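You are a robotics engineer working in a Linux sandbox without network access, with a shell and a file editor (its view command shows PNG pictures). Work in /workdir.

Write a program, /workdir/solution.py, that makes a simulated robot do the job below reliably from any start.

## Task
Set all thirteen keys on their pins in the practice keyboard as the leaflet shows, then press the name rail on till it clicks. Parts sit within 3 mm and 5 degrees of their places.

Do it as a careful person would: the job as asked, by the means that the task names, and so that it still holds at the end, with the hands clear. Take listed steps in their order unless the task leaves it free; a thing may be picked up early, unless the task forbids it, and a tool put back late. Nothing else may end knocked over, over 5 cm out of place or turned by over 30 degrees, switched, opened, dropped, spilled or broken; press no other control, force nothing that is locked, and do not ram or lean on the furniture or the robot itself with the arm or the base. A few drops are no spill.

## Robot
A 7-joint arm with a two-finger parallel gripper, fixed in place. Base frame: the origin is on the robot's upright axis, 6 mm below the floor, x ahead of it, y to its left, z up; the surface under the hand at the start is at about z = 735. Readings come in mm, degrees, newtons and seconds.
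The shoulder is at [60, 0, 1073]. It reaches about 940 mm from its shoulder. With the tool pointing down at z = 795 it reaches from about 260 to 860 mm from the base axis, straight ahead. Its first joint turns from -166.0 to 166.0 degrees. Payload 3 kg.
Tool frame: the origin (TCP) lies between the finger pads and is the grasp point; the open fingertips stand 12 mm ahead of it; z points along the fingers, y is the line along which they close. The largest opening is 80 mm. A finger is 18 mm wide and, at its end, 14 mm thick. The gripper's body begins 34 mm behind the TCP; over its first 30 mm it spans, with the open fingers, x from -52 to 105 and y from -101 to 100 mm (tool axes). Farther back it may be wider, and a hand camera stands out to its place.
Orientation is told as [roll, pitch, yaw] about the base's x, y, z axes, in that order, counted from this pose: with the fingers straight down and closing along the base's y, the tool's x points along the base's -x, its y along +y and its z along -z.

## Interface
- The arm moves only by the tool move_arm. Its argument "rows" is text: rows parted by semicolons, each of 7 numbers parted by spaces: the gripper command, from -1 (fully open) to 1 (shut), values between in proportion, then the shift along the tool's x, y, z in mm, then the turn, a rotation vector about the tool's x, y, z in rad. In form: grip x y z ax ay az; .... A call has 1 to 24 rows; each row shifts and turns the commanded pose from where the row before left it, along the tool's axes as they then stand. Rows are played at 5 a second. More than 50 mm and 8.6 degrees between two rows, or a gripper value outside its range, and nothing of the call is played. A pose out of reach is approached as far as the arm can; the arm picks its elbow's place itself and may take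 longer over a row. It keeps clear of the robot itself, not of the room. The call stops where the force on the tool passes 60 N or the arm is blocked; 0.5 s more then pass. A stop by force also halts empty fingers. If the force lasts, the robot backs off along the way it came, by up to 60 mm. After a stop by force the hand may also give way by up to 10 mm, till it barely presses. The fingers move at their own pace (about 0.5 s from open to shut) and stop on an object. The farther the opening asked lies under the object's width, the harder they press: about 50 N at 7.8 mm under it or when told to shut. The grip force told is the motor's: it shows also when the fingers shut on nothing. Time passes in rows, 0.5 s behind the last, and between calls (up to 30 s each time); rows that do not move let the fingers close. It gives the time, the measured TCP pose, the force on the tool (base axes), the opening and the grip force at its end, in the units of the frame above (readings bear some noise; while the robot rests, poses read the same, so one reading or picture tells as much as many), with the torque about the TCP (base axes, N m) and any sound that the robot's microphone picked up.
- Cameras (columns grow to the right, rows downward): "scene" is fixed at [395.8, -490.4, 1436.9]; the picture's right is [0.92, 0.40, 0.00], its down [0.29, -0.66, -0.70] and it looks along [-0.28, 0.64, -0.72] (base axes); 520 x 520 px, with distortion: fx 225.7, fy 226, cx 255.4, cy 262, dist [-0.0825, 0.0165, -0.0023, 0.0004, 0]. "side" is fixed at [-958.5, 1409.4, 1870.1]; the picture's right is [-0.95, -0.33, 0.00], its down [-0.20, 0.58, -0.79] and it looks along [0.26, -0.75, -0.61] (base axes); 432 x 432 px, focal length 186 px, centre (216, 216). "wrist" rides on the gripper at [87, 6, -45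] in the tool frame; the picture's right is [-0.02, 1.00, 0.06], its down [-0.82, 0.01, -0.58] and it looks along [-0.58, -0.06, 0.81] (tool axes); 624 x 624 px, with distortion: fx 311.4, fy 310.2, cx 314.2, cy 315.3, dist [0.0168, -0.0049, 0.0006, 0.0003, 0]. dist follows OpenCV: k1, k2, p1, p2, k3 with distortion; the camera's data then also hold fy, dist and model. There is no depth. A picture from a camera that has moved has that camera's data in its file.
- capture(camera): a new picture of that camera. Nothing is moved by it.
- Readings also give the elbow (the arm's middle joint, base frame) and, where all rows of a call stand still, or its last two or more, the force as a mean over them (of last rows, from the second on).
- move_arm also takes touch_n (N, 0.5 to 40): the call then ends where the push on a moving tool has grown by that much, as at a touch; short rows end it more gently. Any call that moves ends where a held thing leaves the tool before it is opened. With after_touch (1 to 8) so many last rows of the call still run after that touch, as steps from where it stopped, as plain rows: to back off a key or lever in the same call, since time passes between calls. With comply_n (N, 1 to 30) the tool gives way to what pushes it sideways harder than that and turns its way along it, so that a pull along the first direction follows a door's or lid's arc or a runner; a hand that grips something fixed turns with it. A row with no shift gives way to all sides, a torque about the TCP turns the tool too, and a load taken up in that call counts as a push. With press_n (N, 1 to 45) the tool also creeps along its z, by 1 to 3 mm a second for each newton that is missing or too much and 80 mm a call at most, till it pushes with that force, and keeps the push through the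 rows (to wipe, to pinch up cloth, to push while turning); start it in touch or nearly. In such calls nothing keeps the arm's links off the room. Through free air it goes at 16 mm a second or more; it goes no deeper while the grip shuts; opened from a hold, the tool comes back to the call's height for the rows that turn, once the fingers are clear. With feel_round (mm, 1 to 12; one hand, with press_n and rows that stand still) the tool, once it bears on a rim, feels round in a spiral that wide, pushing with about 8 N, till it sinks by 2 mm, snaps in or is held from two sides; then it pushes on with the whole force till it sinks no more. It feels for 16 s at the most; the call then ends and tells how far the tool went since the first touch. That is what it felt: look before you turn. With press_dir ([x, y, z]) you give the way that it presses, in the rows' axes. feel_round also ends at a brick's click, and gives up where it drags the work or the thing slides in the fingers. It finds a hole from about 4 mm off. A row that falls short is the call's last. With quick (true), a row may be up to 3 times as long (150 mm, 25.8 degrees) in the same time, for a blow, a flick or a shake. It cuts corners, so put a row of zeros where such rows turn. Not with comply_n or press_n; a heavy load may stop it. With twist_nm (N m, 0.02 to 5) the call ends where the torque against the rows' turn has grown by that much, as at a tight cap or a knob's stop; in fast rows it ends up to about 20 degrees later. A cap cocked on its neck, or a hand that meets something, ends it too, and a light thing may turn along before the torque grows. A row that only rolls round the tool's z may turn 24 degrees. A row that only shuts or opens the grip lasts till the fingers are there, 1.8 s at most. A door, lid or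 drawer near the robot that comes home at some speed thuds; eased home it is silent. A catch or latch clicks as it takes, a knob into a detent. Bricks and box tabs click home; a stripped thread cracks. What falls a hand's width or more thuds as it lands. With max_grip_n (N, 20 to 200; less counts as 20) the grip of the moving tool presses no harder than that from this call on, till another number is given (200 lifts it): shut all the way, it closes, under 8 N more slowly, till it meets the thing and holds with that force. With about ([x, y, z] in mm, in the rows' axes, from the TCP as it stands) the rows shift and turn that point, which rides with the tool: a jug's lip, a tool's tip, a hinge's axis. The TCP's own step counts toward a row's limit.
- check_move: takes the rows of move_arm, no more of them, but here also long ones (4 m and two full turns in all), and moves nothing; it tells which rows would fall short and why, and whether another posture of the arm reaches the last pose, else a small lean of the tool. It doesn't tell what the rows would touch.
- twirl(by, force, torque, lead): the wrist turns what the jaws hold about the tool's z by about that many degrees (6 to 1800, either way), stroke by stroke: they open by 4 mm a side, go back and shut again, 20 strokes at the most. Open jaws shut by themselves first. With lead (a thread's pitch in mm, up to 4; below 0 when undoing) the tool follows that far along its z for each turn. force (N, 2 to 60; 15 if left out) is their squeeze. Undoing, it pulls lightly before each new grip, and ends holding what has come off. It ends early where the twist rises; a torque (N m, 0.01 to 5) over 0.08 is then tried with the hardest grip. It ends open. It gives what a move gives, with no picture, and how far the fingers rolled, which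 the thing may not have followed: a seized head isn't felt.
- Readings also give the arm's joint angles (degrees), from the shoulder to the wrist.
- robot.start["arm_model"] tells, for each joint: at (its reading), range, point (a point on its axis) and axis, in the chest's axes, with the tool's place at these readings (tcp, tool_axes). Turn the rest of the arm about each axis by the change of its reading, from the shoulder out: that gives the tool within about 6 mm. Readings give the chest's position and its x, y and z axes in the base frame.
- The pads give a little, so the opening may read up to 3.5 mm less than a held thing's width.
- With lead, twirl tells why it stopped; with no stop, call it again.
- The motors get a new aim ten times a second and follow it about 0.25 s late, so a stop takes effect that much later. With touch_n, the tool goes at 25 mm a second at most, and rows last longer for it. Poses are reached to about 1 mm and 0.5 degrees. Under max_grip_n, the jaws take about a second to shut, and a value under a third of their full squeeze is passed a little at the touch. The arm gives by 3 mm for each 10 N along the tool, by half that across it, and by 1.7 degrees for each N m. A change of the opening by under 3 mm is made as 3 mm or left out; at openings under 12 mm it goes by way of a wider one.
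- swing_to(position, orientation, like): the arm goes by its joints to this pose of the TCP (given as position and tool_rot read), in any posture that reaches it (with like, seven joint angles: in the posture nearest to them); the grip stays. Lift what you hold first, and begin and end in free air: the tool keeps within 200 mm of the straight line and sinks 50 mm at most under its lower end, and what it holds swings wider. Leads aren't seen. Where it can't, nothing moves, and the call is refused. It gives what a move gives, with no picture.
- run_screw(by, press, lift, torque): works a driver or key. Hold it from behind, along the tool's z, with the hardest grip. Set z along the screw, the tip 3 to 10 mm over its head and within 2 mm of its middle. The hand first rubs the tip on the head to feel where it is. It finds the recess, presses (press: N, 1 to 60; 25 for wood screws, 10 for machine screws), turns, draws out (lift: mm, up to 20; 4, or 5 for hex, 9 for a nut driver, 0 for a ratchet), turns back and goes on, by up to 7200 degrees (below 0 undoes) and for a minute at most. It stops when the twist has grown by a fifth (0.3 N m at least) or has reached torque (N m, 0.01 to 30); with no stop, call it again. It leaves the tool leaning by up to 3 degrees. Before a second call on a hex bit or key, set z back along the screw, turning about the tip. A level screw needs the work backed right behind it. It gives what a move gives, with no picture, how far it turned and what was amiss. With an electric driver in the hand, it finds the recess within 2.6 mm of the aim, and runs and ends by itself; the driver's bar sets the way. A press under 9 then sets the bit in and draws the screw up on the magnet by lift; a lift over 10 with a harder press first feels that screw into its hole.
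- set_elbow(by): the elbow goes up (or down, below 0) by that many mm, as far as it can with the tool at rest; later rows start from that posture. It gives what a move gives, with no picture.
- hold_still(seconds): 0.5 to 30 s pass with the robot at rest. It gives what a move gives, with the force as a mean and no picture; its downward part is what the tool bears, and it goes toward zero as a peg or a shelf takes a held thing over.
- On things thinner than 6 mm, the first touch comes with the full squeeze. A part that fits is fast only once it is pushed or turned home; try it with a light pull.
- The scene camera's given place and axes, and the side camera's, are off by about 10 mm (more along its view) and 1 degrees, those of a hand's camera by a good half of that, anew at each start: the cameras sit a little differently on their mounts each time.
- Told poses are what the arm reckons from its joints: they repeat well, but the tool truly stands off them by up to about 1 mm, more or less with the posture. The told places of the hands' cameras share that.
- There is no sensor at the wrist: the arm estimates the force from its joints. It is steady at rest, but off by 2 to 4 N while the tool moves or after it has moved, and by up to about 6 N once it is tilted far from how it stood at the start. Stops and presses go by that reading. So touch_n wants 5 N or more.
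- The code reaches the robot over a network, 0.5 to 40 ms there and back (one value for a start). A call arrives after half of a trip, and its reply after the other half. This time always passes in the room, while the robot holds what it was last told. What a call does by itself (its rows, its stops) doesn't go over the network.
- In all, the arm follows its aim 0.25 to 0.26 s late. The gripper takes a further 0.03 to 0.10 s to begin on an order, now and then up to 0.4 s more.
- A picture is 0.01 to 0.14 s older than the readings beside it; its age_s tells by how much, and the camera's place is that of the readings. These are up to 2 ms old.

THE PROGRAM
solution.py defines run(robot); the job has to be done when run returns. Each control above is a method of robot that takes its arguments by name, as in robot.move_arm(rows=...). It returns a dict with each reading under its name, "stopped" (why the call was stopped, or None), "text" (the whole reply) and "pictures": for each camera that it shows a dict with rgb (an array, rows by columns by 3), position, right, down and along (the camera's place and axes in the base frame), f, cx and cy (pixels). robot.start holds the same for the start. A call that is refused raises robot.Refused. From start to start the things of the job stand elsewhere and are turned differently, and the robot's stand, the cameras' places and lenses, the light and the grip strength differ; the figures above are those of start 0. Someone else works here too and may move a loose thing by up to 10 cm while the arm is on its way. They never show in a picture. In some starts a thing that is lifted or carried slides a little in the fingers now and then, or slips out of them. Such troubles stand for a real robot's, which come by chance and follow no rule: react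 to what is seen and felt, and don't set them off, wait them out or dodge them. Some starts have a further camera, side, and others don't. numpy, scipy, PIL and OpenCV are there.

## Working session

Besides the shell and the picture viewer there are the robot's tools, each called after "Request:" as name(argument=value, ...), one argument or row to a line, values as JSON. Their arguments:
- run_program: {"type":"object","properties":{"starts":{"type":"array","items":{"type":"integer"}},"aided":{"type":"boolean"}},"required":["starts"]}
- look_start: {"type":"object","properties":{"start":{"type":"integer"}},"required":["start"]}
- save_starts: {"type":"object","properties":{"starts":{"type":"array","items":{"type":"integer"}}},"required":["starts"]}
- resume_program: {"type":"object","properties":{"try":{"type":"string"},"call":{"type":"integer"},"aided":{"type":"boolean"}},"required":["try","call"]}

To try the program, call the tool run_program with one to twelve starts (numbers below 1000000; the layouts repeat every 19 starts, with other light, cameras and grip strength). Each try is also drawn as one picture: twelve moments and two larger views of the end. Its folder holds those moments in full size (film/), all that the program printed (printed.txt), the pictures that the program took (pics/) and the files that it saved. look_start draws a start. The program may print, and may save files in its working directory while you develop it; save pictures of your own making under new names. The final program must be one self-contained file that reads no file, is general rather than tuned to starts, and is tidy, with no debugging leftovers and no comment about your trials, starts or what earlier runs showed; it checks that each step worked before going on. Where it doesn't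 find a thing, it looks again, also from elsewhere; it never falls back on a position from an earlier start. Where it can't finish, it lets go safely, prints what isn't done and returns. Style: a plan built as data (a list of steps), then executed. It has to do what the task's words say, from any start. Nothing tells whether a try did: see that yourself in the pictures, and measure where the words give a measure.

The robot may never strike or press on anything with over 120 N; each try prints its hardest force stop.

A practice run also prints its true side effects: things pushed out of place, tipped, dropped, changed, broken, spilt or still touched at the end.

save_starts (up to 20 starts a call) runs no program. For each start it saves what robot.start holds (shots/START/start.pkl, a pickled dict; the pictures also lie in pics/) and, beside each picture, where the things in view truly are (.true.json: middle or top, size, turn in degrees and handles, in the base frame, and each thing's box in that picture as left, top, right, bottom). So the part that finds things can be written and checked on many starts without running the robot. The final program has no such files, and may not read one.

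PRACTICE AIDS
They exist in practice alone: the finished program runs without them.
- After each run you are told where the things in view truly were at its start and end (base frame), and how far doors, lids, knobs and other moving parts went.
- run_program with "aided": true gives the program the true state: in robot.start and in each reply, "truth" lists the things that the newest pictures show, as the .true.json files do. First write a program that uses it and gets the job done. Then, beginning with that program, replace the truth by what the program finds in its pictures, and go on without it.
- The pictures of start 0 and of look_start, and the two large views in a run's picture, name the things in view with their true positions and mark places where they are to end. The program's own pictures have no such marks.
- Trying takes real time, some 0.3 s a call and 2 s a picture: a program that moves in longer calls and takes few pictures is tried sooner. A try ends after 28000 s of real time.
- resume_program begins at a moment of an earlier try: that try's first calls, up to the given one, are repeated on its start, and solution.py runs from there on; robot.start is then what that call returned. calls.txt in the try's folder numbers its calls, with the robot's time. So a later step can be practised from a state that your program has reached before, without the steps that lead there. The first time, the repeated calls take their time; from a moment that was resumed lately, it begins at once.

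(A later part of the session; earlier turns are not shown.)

View /workdir/v1.png

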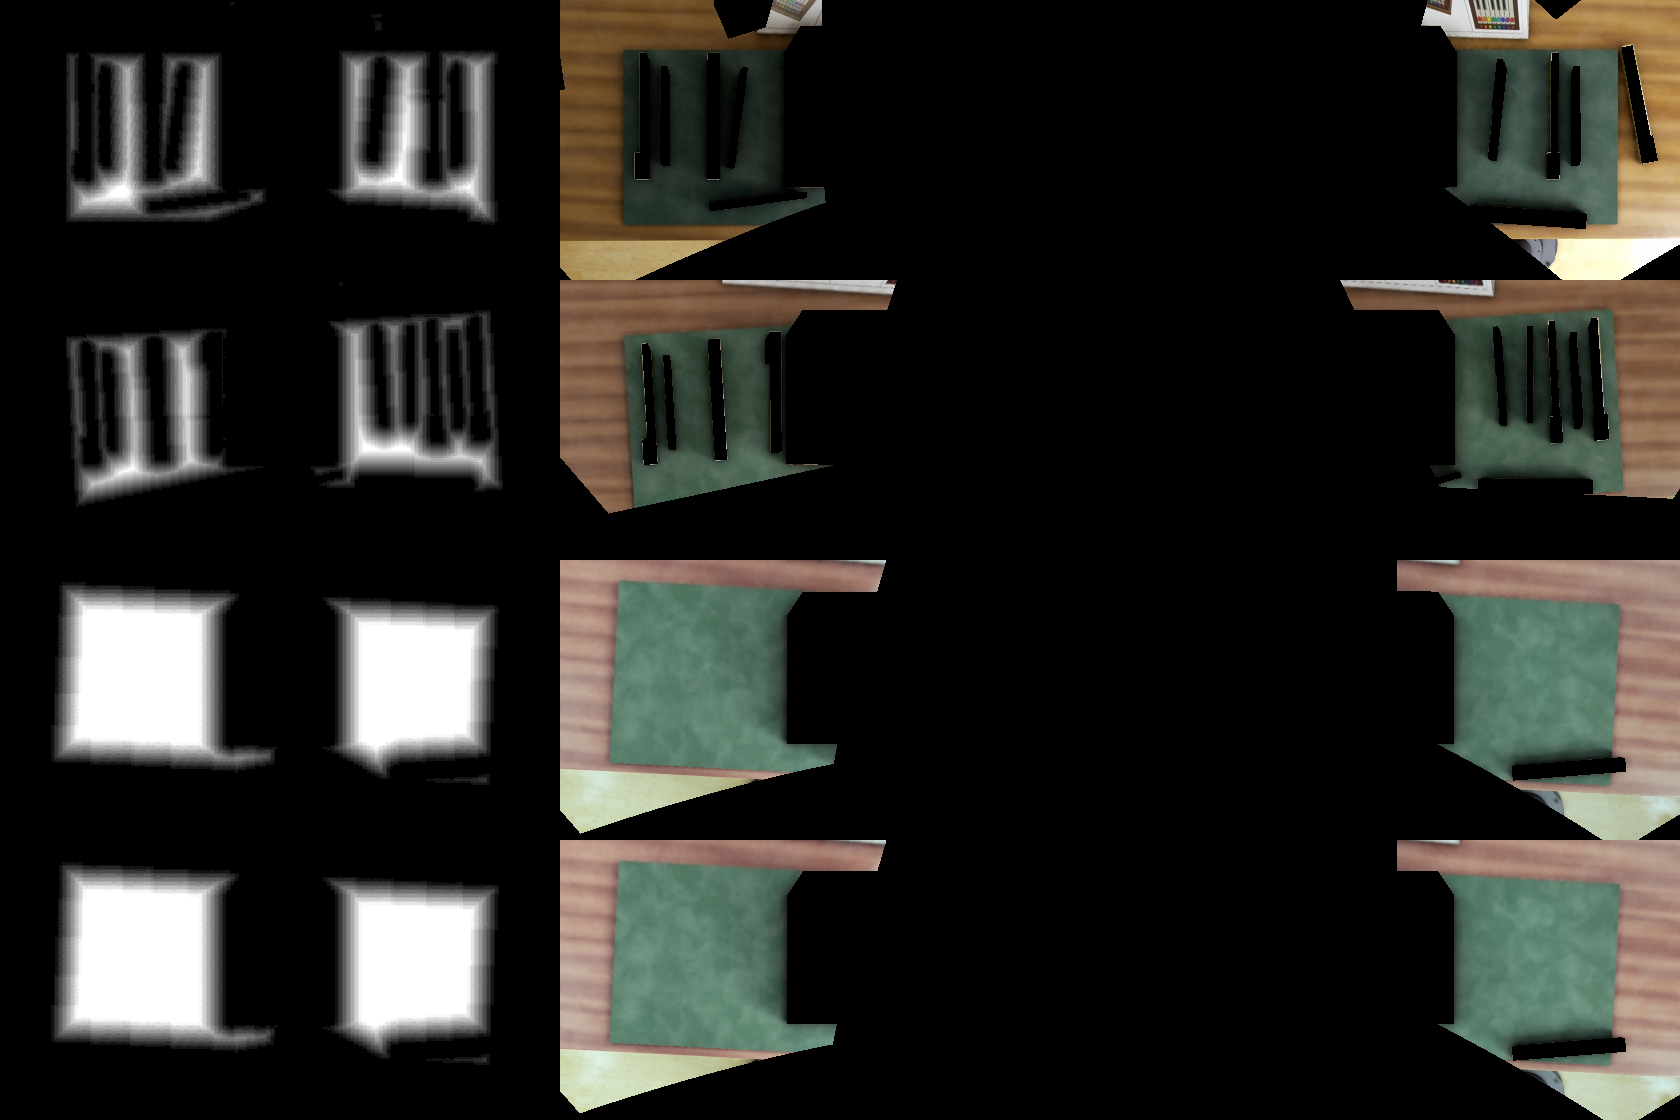

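```bash
cd /workdir && wc -l src/* && cat src/a_geo.py src/b_kit.py
```

```text
  184 src/a_geo.py
   80 src/b_kit.py
   90 src/c_view.py
  103 src/d_fit.py
  260 src/e_find.py
  189 src/g_arm.py
   89 src/h_eye.py
  135 src/i_scene.py
  199 src/j_plan.py
  332 src/k_job.py
 1661 total
"""Assembles the practice keyboard: thirteen keys on their pins, then the name rail.

Every thing is a model made of boxes, which is fitted to the edges in the wrist
camera's pictures. Lengths are in mm, angles in degrees, poses are 4x4 matrices.
"""
import collections
import functools
import itertools
import re

import cv2
import numpy as np
from scipy.optimize import least_squares, linear_sum_assignment
from scipy.spatial.transform import Rotation

UP = np.array([0.0, 0.0, 1.0])


# ---------------------------------------------------------------- poses

def pose(axes=np.eye(3), place=(0, 0, 0)):
    T = np.eye(4)
    T[:3, :3], T[:3, 3] = axes, place
    return T


def shift(x=0.0, y=0.0, z=0.0):
    return pose(place=(x, y, z))


def turn(x=0.0, y=0.0, z=0.0):
    """The pose turned by this rotation vector."""
    return pose(cv2.Rodrigues(np.radians([x, y, z]))[0])


def twist(v):
    return shift(*v[:3]) @ turn(*v[3:6])


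def twist_of(T):
    return np.r_[T[:3, 3], Rotation.from_matrix(T[:3, :3]).as_rotvec(degrees=True)]


def inverse(T):
    return pose(T[:3, :3].T, -T[:3, 3] @ T[:3, :3])


def apply(T, points):
    return np.asarray(points) @ T[:3, :3].T + T[:3, 3]


def unit(v):
    return v / (np.linalg.norm(v, axis=-1, keepdims=True) + 1e-12)


def heading(v):
    return float(np.degrees(np.arctan2(v[1], v[0])))


def wrap(angle):
    return (angle + 180.0) % 360.0 - 180.0


def angle_between(a, b):
    return float(np.degrees(np.arccos(np.clip(unit(a) @ unit(b), -1, 1))))


def raised(T, height):
    return shift(z=height) @ T


def spaced(low, high, step):
    """The middles of equal pieces, none longer than step, of a span."""
    count = max(1, int(np.ceil((high - low) / step)))
    return low + (np.arange(count) + 0.5) * (high - low) / count


def lattice(*axes):
    return np.stack(np.meshgrid(*axes, indexing="ij"), -1).reshape(-1, len(axes))


# ---------------------------------------------------------------- shapes

class Shape:
    """Painted boxes (paint, x0, x1, y0, y1, z0, z1) with level discs (paint, x, y, z, radius)."""

    def __init__(self, boxes, discs=(), scale=1.0):
        self.paints = [box[0] for box in boxes]
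        spans = scale * np.array([box[1:] for box in boxes], float).reshape(-1, 3, 2)
        self.low, self.high = spans.min(2), spans.max(2)
        self.discs = [(paint, scale * np.array(at), scale * r) for paint, *at, r in discs]
        self.corners = np.concatenate([lattice(*span) for span in spans])
        self.least, self.most = self.low.min(0), self.high.max(0)
        self.size = self.most - self.least
        self._edges = {}

    def paint_at(self, points):
        """A number for the paint of the box round each point, -1 in the air."""
        inside = ((points[:, None] > self.low) & (points[:, None] < self.high)).all(2)
        numbers = np.array([self.paints.index(paint) for paint in self.paints])
        return np.where(inside.any(1), numbers[inside.argmax(1)], -1)

    def edges(self, step):
        """Points along all that shows as an edge: places, directions and the edge's number."""
        if step not in self._edges:
            runs = [run for box, paint in enumerate(self.paints) if paint != "peg"
                    for run in self._box_edges(box, step)]
            for _, middle, radius in self.discs:
                a = spaced(0, 2 * np.pi, min(step / radius / 2, 0.8))
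                out = np.c_[np.cos(a), np.sin(a), 0 * a]
                runs.append((middle + radius * out, np.cross(UP, out)))
            places, ways = (np.concatenate(column) for column in zip(*runs))
            numbers = np.repeat(np.arange(len(runs)), [len(run[0]) for run in runs])
            self._edges[step] = places, ways, numbers
        return self._edges[step]

    def _box_edges(self, box, step):
        low, high = self.low[box], self.high[box]
        for axis, i, j in itertools.product(range(3), (0, 1), (0, 1)):
            way, u, v = np.roll(np.eye(3), -axis, 0)
            along = spaced(low[axis], high[axis], min(step, (high - low)[axis] / 2.9))
            places = np.outer(along, way) + u * (low, high)[i] + v * (low, high)[j]
            around = np.array([self.paint_at(places + 0.05 * (a * u + b * v))
                               for a in (-1, 1) for b in (-1, 1)])
            filled = (around >= 0).sum(0)
            mixed = np.where(around >= 0, around, 99).min(0) != around.max(0)
            shows = (filled % 2 == 1) | ((filled == 2) & mixed)
            if self.paints[box] == "cap":  # a cap flares towards its foot; the box is its top face
                shows &= places[:, 2] == high[2]
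            if (high - low)[axis] > 4 and shows.any():
                yield places[shows], np.tile(way, (shows.sum(), 1))

    def distance(self, points):
        """How far each point is from the shape, below 0 inside it."""
        out = np.maximum(self.low - points[:, None], points[:, None] - self.high)
        return (np.linalg.norm(np.maximum(out, 0), axis=2) + np.minimum(out.max(2), 0)).min(1)

    def hides(self, eye, points, grown):
        """Which points the shape, grown by so much, hides from the eye."""
        ray = points - eye
        ray = np.where(np.abs(ray) < 1e-6, 1e-6, ray).T[:, None]
        a = (self.low - grown - eye).T[:, :, None] / ray
        b = (self.high + grown - eye).T[:, :, None] / ray
        enters, leaves = np.minimum(a, b).max(0), np.maximum(a, b).min(0)
        return ((enters < leaves) & (enters < 1) & (leaves > 0)).any(0)


class Body:
    """A named shape at a pose."""

    def __init__(self, name, shape, T):
        self.name, self.shape, self.T = name, shape, T

    def at(self, T):
        return Body(self.name, self.shape, T)

    @property
    def place(self):
        return self.T[:3, 3]

    @property
    def corners(self):
        return apply(self.T, self.shape.corners)

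    def core(self, count=12):
        """Points strung through the inside of each box."""
        return apply(self.T, np.linspace(self.shape.low + 5, self.shape.high - 5, count).reshape(-1, 3))

    def distance(self, points):
        return self.shape.distance(apply(inverse(self.T), points))

    def hides(self, eye, points, grown=-0.05):
        back = inverse(self.T)
        return self.shape.hides(apply(back, eye), apply(back, points), grown)


def joined(bodies):
    """One shape for bodies that stand square to each other."""
    boxes, discs = [], []
    for body in bodies:
        spans = np.stack([apply(body.T, body.shape.low), apply(body.T, body.shape.high)], 2)
        boxes += [(paint, *span.ravel()) for paint, span in zip(body.shape.paints, spans)]
        discs += [(paint, *apply(body.T, middle), radius) for paint, middle, radius in body.shape.discs]
    return Shape(boxes, discs)


# ---------------------------------------------------------------- the kit, at a key pitch of 23.5

PITCH = 23.5
NATURALS = ["C", "D", "E", "F", "G", "A", "B", "high C"]
SHARPS = ["C sharp", "D sharp", "F sharp", "G sharp", "A sharp"]
HEAD_X = (np.arange(8) - 3.5) * PITCH
TAIL_X = [-86.82, -58.75, -30.68, -16.89, 10.04, 36.96, 63.89, 82.25]
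TAIL_WIDTH = [13.37] * 3 + [12.23] * 4 + [22.5]
SHARP_X = [-72.78, -44.72, -3.43, 23.5, 50.43]
DOT_ROW_Y, DOT_ROW_Z = -128.5, 32.2
DOT_COLOURS = np.array([(215, 45, 60), (235, 150, 45), (235, 215, 50), (65, 175, 80),
                        (60, 200, 195), (45, 105, 210), (150, 75, 205), (215, 45, 60)], float)
BOARD_THICKNESS = 9.0


def frame_shape(scale):
    boxes = [("case", -115, 115, -138, 138, 0, 12),
             ("case", -115, -95, -138, 138, 12, 55), ("case", 95, 115, -138, 138, 12, 55),
             ("case", -95, 95, -138, -119.3, 12, 32), ("case", -95, 95, 127.3, 138, 12, 55),
             ("felt", -95, 95, -110, -32.2, 12, 23.9), ("floor", -95, 95, -32.2, 105.7, 12, 20.8),
             ("felt", -95, 95, 105.7, 122, 12, 30)]
    for x, y in [(x, -1) for x in TAIL_X] + [(x, 32) for x in SHARP_X]:
        boxes.append(("red", x - 5.05, x + 5.05, y - 5.05, y + 5.05, 20.8, 29.5))
    boxes += [("peg", x - 4, x + 4, 40, 48, 55, 70) for x in (-105, 105)]
    return Shape(boxes, [("dot", x, DOT_ROW_Y, DOT_ROW_Z, 7.03) for x in HEAD_X], scale)


def natural_shape(number, scale):
    middle = TAIL_X[number] - HEAD_X[number]
    left, right = middle - TAIL_WIDTH[number] / 2, middle + TAIL_WIDTH[number] / 2
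    boxes = [("ivory", -11.25, 11.25, -120, -70, -11, 11), ("ivory", left, right, -70, 28, -11, 11),
             ("wood", left, right, 28, 120, -11, 11)]
    return Shape(boxes, [("dot", 0, -103.9, 11.2, 8.8), ("lead", middle, 108, 11.2, 3.9)], scale)


def sharp_shape(scale):
    boxes = [("brown", -6, 6, -94, 94, -17, 5), ("cap", -5.25, 5.25, -90, -0.3, 5, 16.9)]
    return Shape(boxes, [("lead", 0, 82, 5.2, 3.9)], scale)


def part_shapes(scale):
    """All parts have their length along y and their top towards z; the rail's name faces x."""
    shapes = {name: natural_shape(number, scale) for number, name in enumerate(NATURALS)}
    shapes["sharp"] = sharp_shape(scale)
    shapes["rail"] = Shape([("mahogany", -11, 11, -115, 115, -14, 14)], scale=scale)
    return shapes


def seat_of(place, scale):
    """The pose in the frame of the part that belongs at this place."""
    if place in NATURALS:
        return shift(*scale * np.array([HEAD_X[NATURALS.index(place)], 4, 41]))
    if place in SHARPS:
        return shift(*scale * np.array([SHARP_X[SHARPS.index(place)], 30, 47]))
    return shift(0, 44 * scale, 69 * scale) @ turn(z=-90)


# ---------------------------------------------------------------- the hand

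FINGERTIP = 12.0
POINTING_DOWN = turn(y=180)


@functools.lru_cache(None)
def hand_shape(opening, camera=None):
    """What of the hand blocks the camera's view; given the camera's place, all that can bump."""
    boxes = [("palm", -12, 12, -104, 104, -60, -34)]
    for side in (-1, 1):
        for half, inner, outer, near, far in ((9, 0, 14.5, -5, FINGERTIP), (9.5, 7, 19, -10, -5),
                                              (10, 10, 23, -15, -10), (11, 11, 27, -34, -15)):
            boxes.append(("finger", -half, half, side * (opening / 2 + inner),
                          side * (opening / 2 + outer), near, far))
    if camera:
        x, y, z = camera
        boxes += [("palm", -25, 25, -104, 104, -50, -32), ("palm", -34, 34, -105, 105, -125, -50),
                  ("camera", 34, x + 24, y - 33, y + 33, -125, max(z + 10, -32)),
                  ("plug", -55, -34, -27, 27, -125, -56), ("wrist", -55, 55, -55, 55, -290, -125)]
    return Shape(boxes)
```

```bash
cd /workdir && cat src/j_plan.py
```

```text
# ---------------------------------------------------------------- planning grips

# Seated keys leave no room for the fingers, so a key is held by its top and falls the last bit.
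KEY_DEPTH, RAIL_DEPTH = 5.5, 13.0
MARGIN = 1.5

Grip = collections.namedtuple("Grip", "T width depth cost")  # T is the tool's pose on the part
Move = collections.namedtuple("Move", "part grip tool opening goal")


def upper_roll(part):
    """The roll, from the part's top, to the long face that lies uppermost."""
    return max((0, 90, 180, -90), key=lambda roll: (part.T @ turn(y=roll))[2, 2])


def stands(part):
    return abs(part.T[2, 1]) > 0.8


def grip_on(shape, roll, y, depth, pitch, side, cost):
    """A grip over one long face, with the camera towards the head (side 1) or the tail (-1).

    Gives None where the pads would meet a step of the part.
    """
    boxes = (shape.corners @ turn(y=roll)[:3, :3]).reshape(-1, 8, 3)
    low, high, sections = boxes.min(1), boxes.max(1), []
    for end in (y - 11 - abs(pitch) / 10, y + 11 + abs(pitch) / 10):
        here = (low[:, 1] < end) & (end <= high[:, 1])
        if not here.any():
            return None
        top = high[here, 2].max()
        here &= high[:, 2] > top - depth
        sections.append((low[here, 0].min(), high[here, 0].max(), top))
    if not np.allclose(*sections):
        return None
    left, right, top = sections[0]
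    height = top - depth + FINGERTIP * np.cos(np.radians(pitch)) + 9 * abs(np.sin(np.radians(pitch)))
    T = turn(y=roll) @ shift((left + right) / 2, y, height) @ turn(x=pitch) @ turn(z=90 * side)
    return Grip(T @ POINTING_DOWN, right - left, depth, cost)


def grips_along(part, depths, places, best, sides=(1, -1)):
    """Grips at these places along the part; the place best, the first depth and side are preferred."""
    return [grip_on(part.shape, upper_roll(part), y, depth, pitch, side,
                    abs(y - best) / 20 + 0.15 * abs(pitch) + 2 * sides.index(side) + 2 * depths.index(depth))
            for y, depth, pitch, side in itertools.product(places, depths, (0, 15, -15, 30, -30), sides)]


def grips_at_ends(part, roll, ends):
    """Slanted grips, with which a part can both lie and stand on its other end."""
    return [grip_on(part.shape, roll, end * (part.shape.most[1] - 22), depth, -end * pitch, end,
                    (part.name != "rail") * 2 * (1 - end) + abs(pitch - 45) / 10 + (20 - depth) / 4)
            for end, depth, pitch in itertools.product(ends, (18, 15, 12, 9), (45, 35))]


def backed_off(tool, distance):
    """The tool, drawn back as nearly upwards as its fingers allow."""
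    return pose(place=distance * unit(UP - tool[2, 1] * tool[:3, 1])) @ tool


class Planner:
    """Chooses where to take hold of a part and where to put it."""

    def __init__(self, arm, bench):
        self.arm, self.bench = arm, bench
        self.camera = tuple(np.round(bench.eye.told[:3, 3]))

    def hand(self, tool, opening=80):
        return Body("hand", hand_shape(round(opening, 1), self.camera), tool)

    def clearance(self, tool, opening, obstacles):
        """How near the hand comes to the obstacles."""
        hand = self.hand(tool, opening)
        corners, nearest = hand.corners, 100.0
        for body in obstacles:
            points = apply(body.T, np.r_[body.shape.corners, body.shape.edges(4)[0]])
            points = points[(np.linalg.norm(points - tool[:3, 3], axis=1) < 190)
                            & (points[:, 2] > corners[:, 2].min() - 5)]
            if len(points):
                nearest = min(nearest, hand.distance(points).min(), body.distance(corners).min())
        return nearest

    def overhang(self, tool):
        """A cost for reaching out over the back of the board, where the leaflet stands."""
        corners = apply(inverse(self.bench.layout), self.hand(tool).corners)
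        return max((corners[:, 1] - 0.15 * corners[:, 2]).max() - 160, 0) / 8

    def travel_height(self, goal, held=None):
        """A height for the tool at which it clears everything on its way; held is in the tool's frame."""
        corners = np.concatenate([body.corners for body in (self.hand(np.eye(4)), held) if body])
        return self.bench.ceiling + 30 - min((corners @ T[2, :3]).min() for T in (self.arm.aim, goal))

    def allows(self, tool, grip, obstacles):
        """Whether the hand can come down to this pose and open there."""
        return (self.clearance(tool, grip.width + 8, obstacles) > MARGIN and self.overhang(tool) < 5
                and self.hand(tool).corners[:, 2].min() > self.bench.level + MARGIN
                and self.arm.reaches(tool, raised(tool, 90)))

    def takes(self, part, grips, obstacles):
        """The grips that the hand can get at, best first, as moves without a goal."""
        face = part.T @ turn(y=upper_roll(part))
        lean = 0 if stands(part) else np.degrees(np.arctan2(face[2, 0], face[2, 2]))
        ways = ([(1, 4.5), (1, 2.5)] if abs(lean) < 5
                else [(0, 4.5), (0, 2.5), (0.5, 4.5), (0.5, 8), (1, 4.5), (1, 8), (1, 12)])
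        floor = part.corners[:, 2].min() + MARGIN
        grips = sorted(filter(None, grips), key=lambda grip: grip.cost + self.overhang(part.T @ grip.T))
        for grip in grips:
            if self.clearance(part.T @ grip.T, grip.width + 4, [part]) < MARGIN:
                continue
            for righted, gap in ways:
                tool, opening = part.T @ turn(y=righted * lean) @ grip.T, grip.width + 2 * gap
                if (self.hand(tool, opening).corners[:, 2].min() > floor
                        and self.arm.reaches(tool, backed_off(tool, 50))
                        and all(self.clearance(backed_off(tool, distance), opening, [part, *obstacles]) > MARGIN
                                for distance in (0, 12, 30))):
                    yield Move(part, grip, tool, opening, None)
                    break

    def move(self, part, grips, goals, suits=lambda placed: True, obstacles=None):
        """The first of the grips and goals that go together, or None."""
        obstacles = self.bench.others(part) if obstacles is None else obstacles
        suited = functools.lru_cache(None)(lambda number: bool(suits(part.at(goals[number]))))
        for take in itertools.islice(self.takes(part, grips, obstacles), 30):
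            for number, goal in enumerate(goals):
                if self.allows(goal @ take.grip.T, take.grip, obstacles) and suited(number):
                    return take._replace(goal=goal)
        return None

    def seating(self, part, place, obstacles=None):
        """A move that takes the part straight to just above its seat, or None."""
        if stands(part) or upper_roll(part) != 0:
            return None
        seat = self.bench.seat(place)
        if place == "rail":  # it is held off its middle, so that the camera sees one end
            grips = [grip for side in (1, -1) for grip in grips_along(
                part, [RAIL_DEPTH, 8], -side * np.arange(45, 90, 10), -side * 45, [side])]
            goals = [seat, seat @ turn(z=180)]
        else:
            grips = grips_along(part, [KEY_DEPTH], range(-100, 61, 10), -40)
            goals = [raised(seat, KEY_DEPTH + MARGIN + 0.2 + extra) for extra in (0, 1, 2, 3)]
        return self.move(part, grips, goals, obstacles=obstacles)

    def spots(self, part, room_at, lying, headings):
        """Poses for the part on bare board, turned from this way of lying; the handiest first."""
        rest, options = -part.at(lying).corners[:, 2].min(), []
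        for x, y, angle in itertools.product(range(-420, 421, 20), range(-220, 41, 20), headings):
            T = self.bench.layout @ shift(x, y, rest) @ turn(z=angle) @ lying
            room = room_at(part.at(T).core(5)).min()
            if room > 14:
                radius = np.hypot(*(T[:2, 3] - self.arm.shoulder[:2]))
                options.append((abs(radius - 530) / 40 - min(room, 70) / 12 + abs(angle) / 90
                                + np.linalg.norm(T[:3, 3] - part.place) / 300, x, y, angle, T))
        chosen = []
        for _, x, y, angle, T in sorted(options, key=lambda option: option[0]):
            if len(chosen) < 60 and all(angle != a or np.hypot(x - u, y - v) > 50 for u, v, a, _ in chosen):
                chosen.append((x, y, angle, T))
        return [T for *_, T in chosen]

    def laying(self, part, place, room_at, obstacles=None):
        """A move that lays the part flat on bare board, if may be where it can be seated from."""
        obstacles = self.bench.others(part) if obstacles is None else obstacles
        if stands(part):
            roll, grips = 0, grips_at_ends(part, 0, [np.sign(part.T[2, 1])])
        else:
            roll, grips = upper_roll(part), grips_along(part, [14, 9, KEY_DEPTH], range(-100, 101, 10), -20)
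        goals = self.spots(part, room_at, turn(y=roll), range(-150, 181, 30))
        return self.move(part, grips, goals, obstacles=obstacles,
                         suits=lambda laid: roll != 0 or place is None or self.seating(laid, place, obstacles))

    def standing(self, part, place, room_at):
        """A move that stands the part on end, from where it can be laid down top up."""
        for end in (1, -1):
            goals = self.spots(part, room_at, turn(x=90 * end), range(-150, 181, 30))
            move = self.move(part, grips_at_ends(part, upper_roll(part), [end]), goals,
                             lambda stood: self.laying(stood, place, room_at, self.bench.others(part)))
            if move and self.overhang(move.tool) < 5:
                return move
        return None

    def clearing(self, part, room_at):
        """A move that takes away a neighbour which keeps the hand from the part."""
        for other in sorted(self.bench.loose, key=lambda other: other.distance(part.core()).min()):
            if other is not part and other.distance(part.core()).min() < 60:
                move = self.laying(other, None, room_at)
                if move:
                    return move
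        return None

    def preparing(self, part, place):
        """A move that brings a part which cannot be seated as it lies nearer to that."""
        room_at = self.bench.bare_board()
        on_its_side = place and not stands(part) and upper_roll(part) != 0
        move = (on_its_side and self.standing(part, place, room_at)
                or self.laying(part, place, room_at) or self.clearing(part, room_at))
        if not move:
            raise Setback(f"no way to take hold of {part.name}")
        return move
```

```bash
cd /workdir && cat src/k_job.py
```

```text
# ---------------------------------------------------------------- the job

HOVER = 30.0  # above its seat, a part clears the keyboard at this height
PIN_HEIGHT = 17.5  # and the pins at this one
NUDGES = [(0, 0), (0, 0), (0.6, 0), (-0.6, 0), (0, 0.9), (0, -0.9)]
SEATED = (2, 2.6, 2.5, 1.5, 4, 1.5)  # limits for a part's misfit
ON_ITS_PINS = (2.6, 2.6, 10, 3.5, 4, 1.5)
ATTEMPTS = 8


class Job:
    """The steps of the plan, and the handling that they share."""

    def __init__(self, robot):
        self.arm = Arm(robot)
        self.eye = Eye(self.arm)
        self.bench = self.planner = None
        self.move = self.held = None  # the move under way, and its part in the tool's frame
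        self.trouble_at = None

    # ---- handling

    def travel(self, tool):
        self.arm.travel(tool, self.planner.travel_height(tool, self.held), 35 if self.held else 45)
        return self.eye.shoot()

    def holds(self):
        return -4.5 < self.arm.opening - self.move.grip.width < 2

    def pick(self, move):
        """Looks whether the part still lies as planned for, and if so lifts it."""
        arm, part, name = self.arm, move.part, move.part.name
        on_part, self.trouble_at = inverse(part.T) @ move.tool, part.place
        arm.asked = 80
        view = self.travel(arm.eased(raised(move.tool, 95)))
        if not self.bench.track(part, [view]):
            raise Setback(f"{name} is no longer where it was")
        if name in NATURALS and part.T[2, 2] > 0.8:
            self.bench.identify([part], [view])
        if part.name != name or np.linalg.norm((part.T @ on_part - move.tool)[:3, 3]) > 3:
            return False
        arm.set_opening(move.opening)
        arm.slide(backed_off(part.T @ on_part, 45 if stands(part) else move.grip.depth + 16))
        if not self.bench.track(part, [self.eye.shoot()]):
            raise Setback(f"{name} is no longer where it was")
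        if not arm.feel(part.T @ on_part, pace=5, touch=7):
            raise Setback(f"the hand met something beside {name}")
        arm.set_opening(0)
        self.move = move
        if not self.holds():
            raise Setback(f"the fingers did not close on {name}")
        self.bench.loose.remove(part)
        self.held = part.at(inverse(move.grip.T))
        arm.slide(backed_off(arm.aim, 30), pace=10, rest=0)
        return True

    def glance_at_held(self, view):
        """Finds how the part sits in the fingers now. Gives False where the view does not tell."""
        if not self.holds():
            raise Setback(f"{self.held.name} has slipped out")
        held, sureness = find_in_fingers(self.held, view, self.bench.keyboard)
        if sureness > SURE:
            self.held = held
        return sureness > SURE

    def measure_held(self, view):
        """The held part as the view shows it, in the base frame."""
        if not self.glance_at_held(view):
            raise Setback(f"{self.held.name} is not to be made out in the fingers")
        return self.held.at(view.tool @ self.held.T)

    def tool_for(self, T):
        """The tool's pose that has the held part at this pose."""
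        return T @ inverse(self.held.T)

    def let_go(self):
        """Opens the fingers and rises. The part then counts as loose where it was let go."""
        part = self.move.part
        part.T = self.arm.pose @ self.held.T
        self.bench.loose.append(part)
        self.held, self.trouble_at = None, part.place
        self.arm.set_opening(self.move.grip.width + 8)
        self.arm.slide(backed_off(self.arm.aim, 45), pace=15, rest=0)

    def put_down(self, goal):
        """Sets the held part down. One that has turned too far for the arm rights itself as it lands."""
        arm, floor = self.arm, self.held.at(goal).corners[:, 2].min()

        def landing():
            tool = self.tool_for(goal)
            if self.planner.allows(tool, self.move.grip, self.bench.others()):
                return tool
            if stands(self.held.at(goal)):
                raise Setback(f"{self.held.name} has turned in the fingers")
            return goal @ self.move.grip.T

        def above(gap):
            tool = landing()
            return raised(tool, floor + gap - self.held.at(tool @ self.held.T).corners[:, 2].min())

        self.glance_at_held(self.travel(above(60)))
        arm.slide(above(12), pace=20)
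        self.glance_at_held(self.eye.shoot())
        arm.feel(above(8), raised(landing(), -1), pace=2)
        self.let_go()

    def sight_seat(self, view):
        """Measures the held part and the frame in one picture."""
        if not self.bench.track_frame(view, [self.measure_held(view)]):
            self.bench.find_frame_again()
            return False
        return True

    def insert(self, place):
        """Lowers the held part onto its pins or pegs and lets go."""
        bench, arm = self.bench, self.arm
        release = inverse(bench.seat(place)) @ self.move.goal
        way_round = shift(z=-release[2, 3]) @ release
        arm.clicked = False
        aside = 0.25 if place == "high C" else 0.9 if place in NATURALS else 0.0

        def tool_at(height, x=0.0, y=0.0):
            return self.tool_for(bench.seat(place) @ shift(x, y, height) @ way_round)

        if not any(self.sight_seat(self.travel(tool_at(75))) for _ in range(3)):
            raise Setback("the key frame is not to be made out")
        for x, y in NUDGES:
            arm.slide(tool_at(HOVER, x + aside, y), pace=20, rest=2)
            if not self.sight_seat(self.eye.shoot()):
                raise Setback("the key frame has moved")
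            if abs(twist_of(self.move.grip.T @ self.held.T)[3]) > 10:
                raise Setback(f"{place} has turned in the fingers")
            tips = apply(inverse(self.held.T), lattice([-9, 9], [0], [FINGERTIP]))
            planned = apply(self.move.grip.T, lattice([-9, 9], [0], [FINGERTIP]))
            height = release[2, 3] + (place != "rail") * (planned[:, 2].min() - tips[:, 2].min())
            arm.feel(tool_at(HOVER - 3, x + aside, y), tool_at(PIN_HEIGHT + 2, x + aside, y),
                     tool_at(PIN_HEIGHT, x, y), tool_at(height, x, y), pace=3, touch=10)
            view = self.eye.shoot()
            part = self.measure_held(view)
            bench.track_frame(view, [part])
            miss = twist_of(inverse(bench.seat(place) @ way_round) @ part.T)
            print('insert', place, miss, height)
            if miss[2] < max(height + 2, 8) and abs(miss[3]) < 1.5:
                return self.let_go()
            arm.slide(raised(arm.aim, HOVER), pace=10)
        raise Setback(f"{place} does not go onto its pins")

    def press(self, part, y, force):
        """Presses with the shut fingers on the top of a part in the frame, this far along it."""
        arm = self.arm
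        spot = apply(part.T, [part.shape.discs[-1][1][0] if part.shape.discs else 0, y, part.shape.most[2]])
        tools = [pose(place=spot + FINGERTIP * UP) @ turn(z=heading(part.T[:, 0]) + flip) @ POINTING_DOWN
                 for flip in (0, 180)]
        tool = min(tools, key=lambda tool: abs(arm.to_polar(tool)[3] - 30))
        arm.asked = 0
        arm.travel(raised(tool, 10), self.planner.travel_height(tool))
        arm.feel(raised(tool, -10), pace=2)
        arm.play([], rest=15, press_n=force)
        arm.aim = raised(arm.pose, -0.3 * max(arm.force[2], 0))
        arm.slide(raised(tool, 30), pace=10)

    def keyboard_views(self, x):
        """Two pictures of the keyboard from either side of this x, with the frame fitted anew."""
        bench, views = self.bench, []
        self.arm.asked = 80
        riders = [(part, inverse(bench.frame.T) @ part.T) for part in bench.loose if bench.in_frame(part)]
        for aside in (-55, 55, -55, 55, -55, 55):
            tool = bench.frame.T @ shift(x + 0.6 * aside, -25, 155) @ turn(z=90 + aside / 4) @ POINTING_DOWN
            views.append(self.travel(self.arm.eased(tool)))
            if not bench.track_frame(views[-1], bench.loose):
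                bench.find_frame_again()
                views = []
            for part, T in riders:
                part.T = bench.frame.T @ T
            if len(views) == 2:
                return views
        raise Setback("the key frame is not to be made out")

    def misfit(self, place, part, views):
        """Fits a part in the frame anew. Gives its pose against its seat as a twist, or None."""
        bench = self.bench
        seat = bench.seat(place) @ turn(z=180 * (place == "rail" and part.T[:3, 0] @ bench.seat(place)[:3, 0] < 0))
        guesses = [part] + [part.at(seat @ shift(z=z) @ turn(x=tilt))
                            for z, tilt in ((0, 0), (4, 0), (4, 2), (4, -2), (10, 4), (10, -4), (15, 0))]
        found, sureness = best_fit(guesses, views, bench.others(part), (2, 1.5, 1, 0.7), (1, 2, 3, 2, 0.4, 0.5))
        print('inspect', place, twist_of(inverse(seat) @ found.T), round(sureness, 2))
        if sureness < SURE:
            return None
        part.T = found.T
        return twist_of(inverse(seat) @ found.T)

    def accept(self, place, part, views):
        """Counts a loose part as fitted if the views show it on its seat. Gives its misfit."""
        miss = self.misfit(place, part, views)
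        if miss is not None and (np.abs(miss) < (ON_ITS_PINS if place == "rail" else SEATED)).all():
            self.bench.loose.remove(part)
            self.bench.fitted[place], part.T = part, seat_of(place, self.bench.scale)
        return miss

    def settle(self, place, part):
        """Checks that a part that was let go sits on its seat, and helps it down if it hangs."""
        x = seat_of(place, self.bench.scale)[0, 3]
        miss = self.accept(place, part, self.keyboard_views(x))
        if place not in self.bench.fitted and miss is not None and (np.abs(miss) < ON_ITS_PINS).all():
            self.press(part, -5, 10)
            self.accept(place, part, self.keyboard_views(x))
        return place in self.bench.fitted

    def recheck(self, place, views):
        """Looks whether a fitted part still sits on its seat. Gives its misfit."""
        part = self.bench.fitted.pop(place)
        part.T = self.bench.seat(place)
        self.bench.loose.append(part)
        return self.accept(place, part, views)

    def recover(self):
        """After a setback: puts back what is held, backs off and looks how things lie now."""
        arm = self.arm
        if self.held and self.holds():
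            self.put_down(self.move.goal if stands(self.move.part) else self.move.part.T)
        else:
            if self.held:
                self.held, self.trouble_at = None, arm.pose[:3, 3]
            arm.set_opening(arm.opening + 6)
            arm.slide(arm.eased(raised(arm.aim, 60)), pace=15)
        if self.trouble_at is not None:
            self.bench.search_round(self.trouble_at)

    def advance(self, place):
        """Does the next move that brings a part nearer to this place."""
        bench, name = self.bench, "sharp" if place in SHARPS else place
        for points in (SURVEY, WIDER_SURVEY):
            if not any(part.name == name for part in bench.loose):
                bench.survey(points)
        parts = [part for part in bench.loose if part.name == name]
        if not parts:
            raise Setback(f"{name} is not to be seen")
        if any(np.linalg.norm(part.place - bench.seat(place)[:3, 3]) < 12 and self.settle(place, part)
               for part in parts):
            return
        strays = [part for part in bench.loose if bench.in_frame(part)]
        if strays:
            parts = [max(strays, key=lambda part: part.place[2])]
            place = place if len(strays) == 1 and parts[0].name == name else None
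        moves = [move for part in parts if place and (move := self.planner.seating(part, place))]
        if moves:
            move = min(moves, key=lambda move: move.grip.cost)
            if self.pick(move):
                self.insert(place)
                if not self.settle(place, move.part):
                    raise Setback(f"{place} has not come to rest on its seat")
        else:
            move = self.planner.preparing(parts[0], place)
            if self.pick(move):
                self.put_down(move.goal)

    # ---- steps

    def measure(self):
        self.bench = Bench(self.eye)
        self.planner = Planner(self.arm, self.bench)

    def survey(self):
        for points in (SURVEY, WIDER_SURVEY):
            if self.bench.missing():
                self.bench.survey(points)

    def seat(self, place):
        troubled = False
        for _ in range(ATTEMPTS):
            try:
                if troubled:
                    self.recover()
                self.advance(place)
                troubled = False
            except Setback as setback:
                print(f"{place}: {setback}")
                troubled = True
            if place in self.bench.fitted:
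                return
        raise Setback(f"{place} could not be seated")

    def check_keys(self):
        """Looks over all keys, and seats again any that has been disturbed."""
        for side in (-1, 1):
            views = self.keyboard_views(45 * side)
            for place in NATURALS + SHARPS:
                if seat_of(place, 1)[0, 3] * side > 0:
                    self.recheck(place, views)
        for place in NATURALS + SHARPS:
            if place not in self.bench.fitted:
                self.bench.search_round(self.bench.frame.place)
                self.seat(place)

    def press_rail(self):
        for y in (0, -100, 100, 0, -50, 50):
            self.press(self.bench.fitted["rail"].at(self.bench.seat("rail")), y * self.bench.scale, 45)
            miss = self.recheck("rail", self.keyboard_views(0))
            if "rail" not in self.bench.fitted:
                self.seat("rail")
            elif self.arm.clicked and miss[2] + 2 * abs(miss[3]) < 1.4:
                return
        raise Setback("the rail has not clicked home")

    def withdraw(self):
        """Sets down what may still be held, and lifts the hand clear."""
        arm = self.arm
        if self.held and self.holds():
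            try:
                self.put_down(self.move.goal if stands(self.move.part) else self.move.part.T)
            except Setback:
                arm.feel(raised(arm.aim, self.bench.level + FINGERTIP - arm.aim[2, 3]), touch=8)
                arm.set_opening(arm.opening + 8)
        arm.play(arm.straight(arm.aim, arm.eased(raised(arm.aim, max(TABLE_GUESS + 250 - arm.aim[2, 3], 0)))))


PLAN = [("measure",), ("survey",),
        *[("seat", key) for key in NATURALS + SHARPS],
        ("check_keys",), ("seat", "rail"), ("press_rail",)]


def run(robot):
    job = Job(robot)
    for number, (action, *arguments) in enumerate(PLAN):
        try:
            getattr(job, action)(*arguments)
        except Setback as setback:
            print(f"Stopped: {setback}. Not done:", "; ".join(" ".join(step) for step in PLAN[number:]))
            break
    job.withdraw()
```

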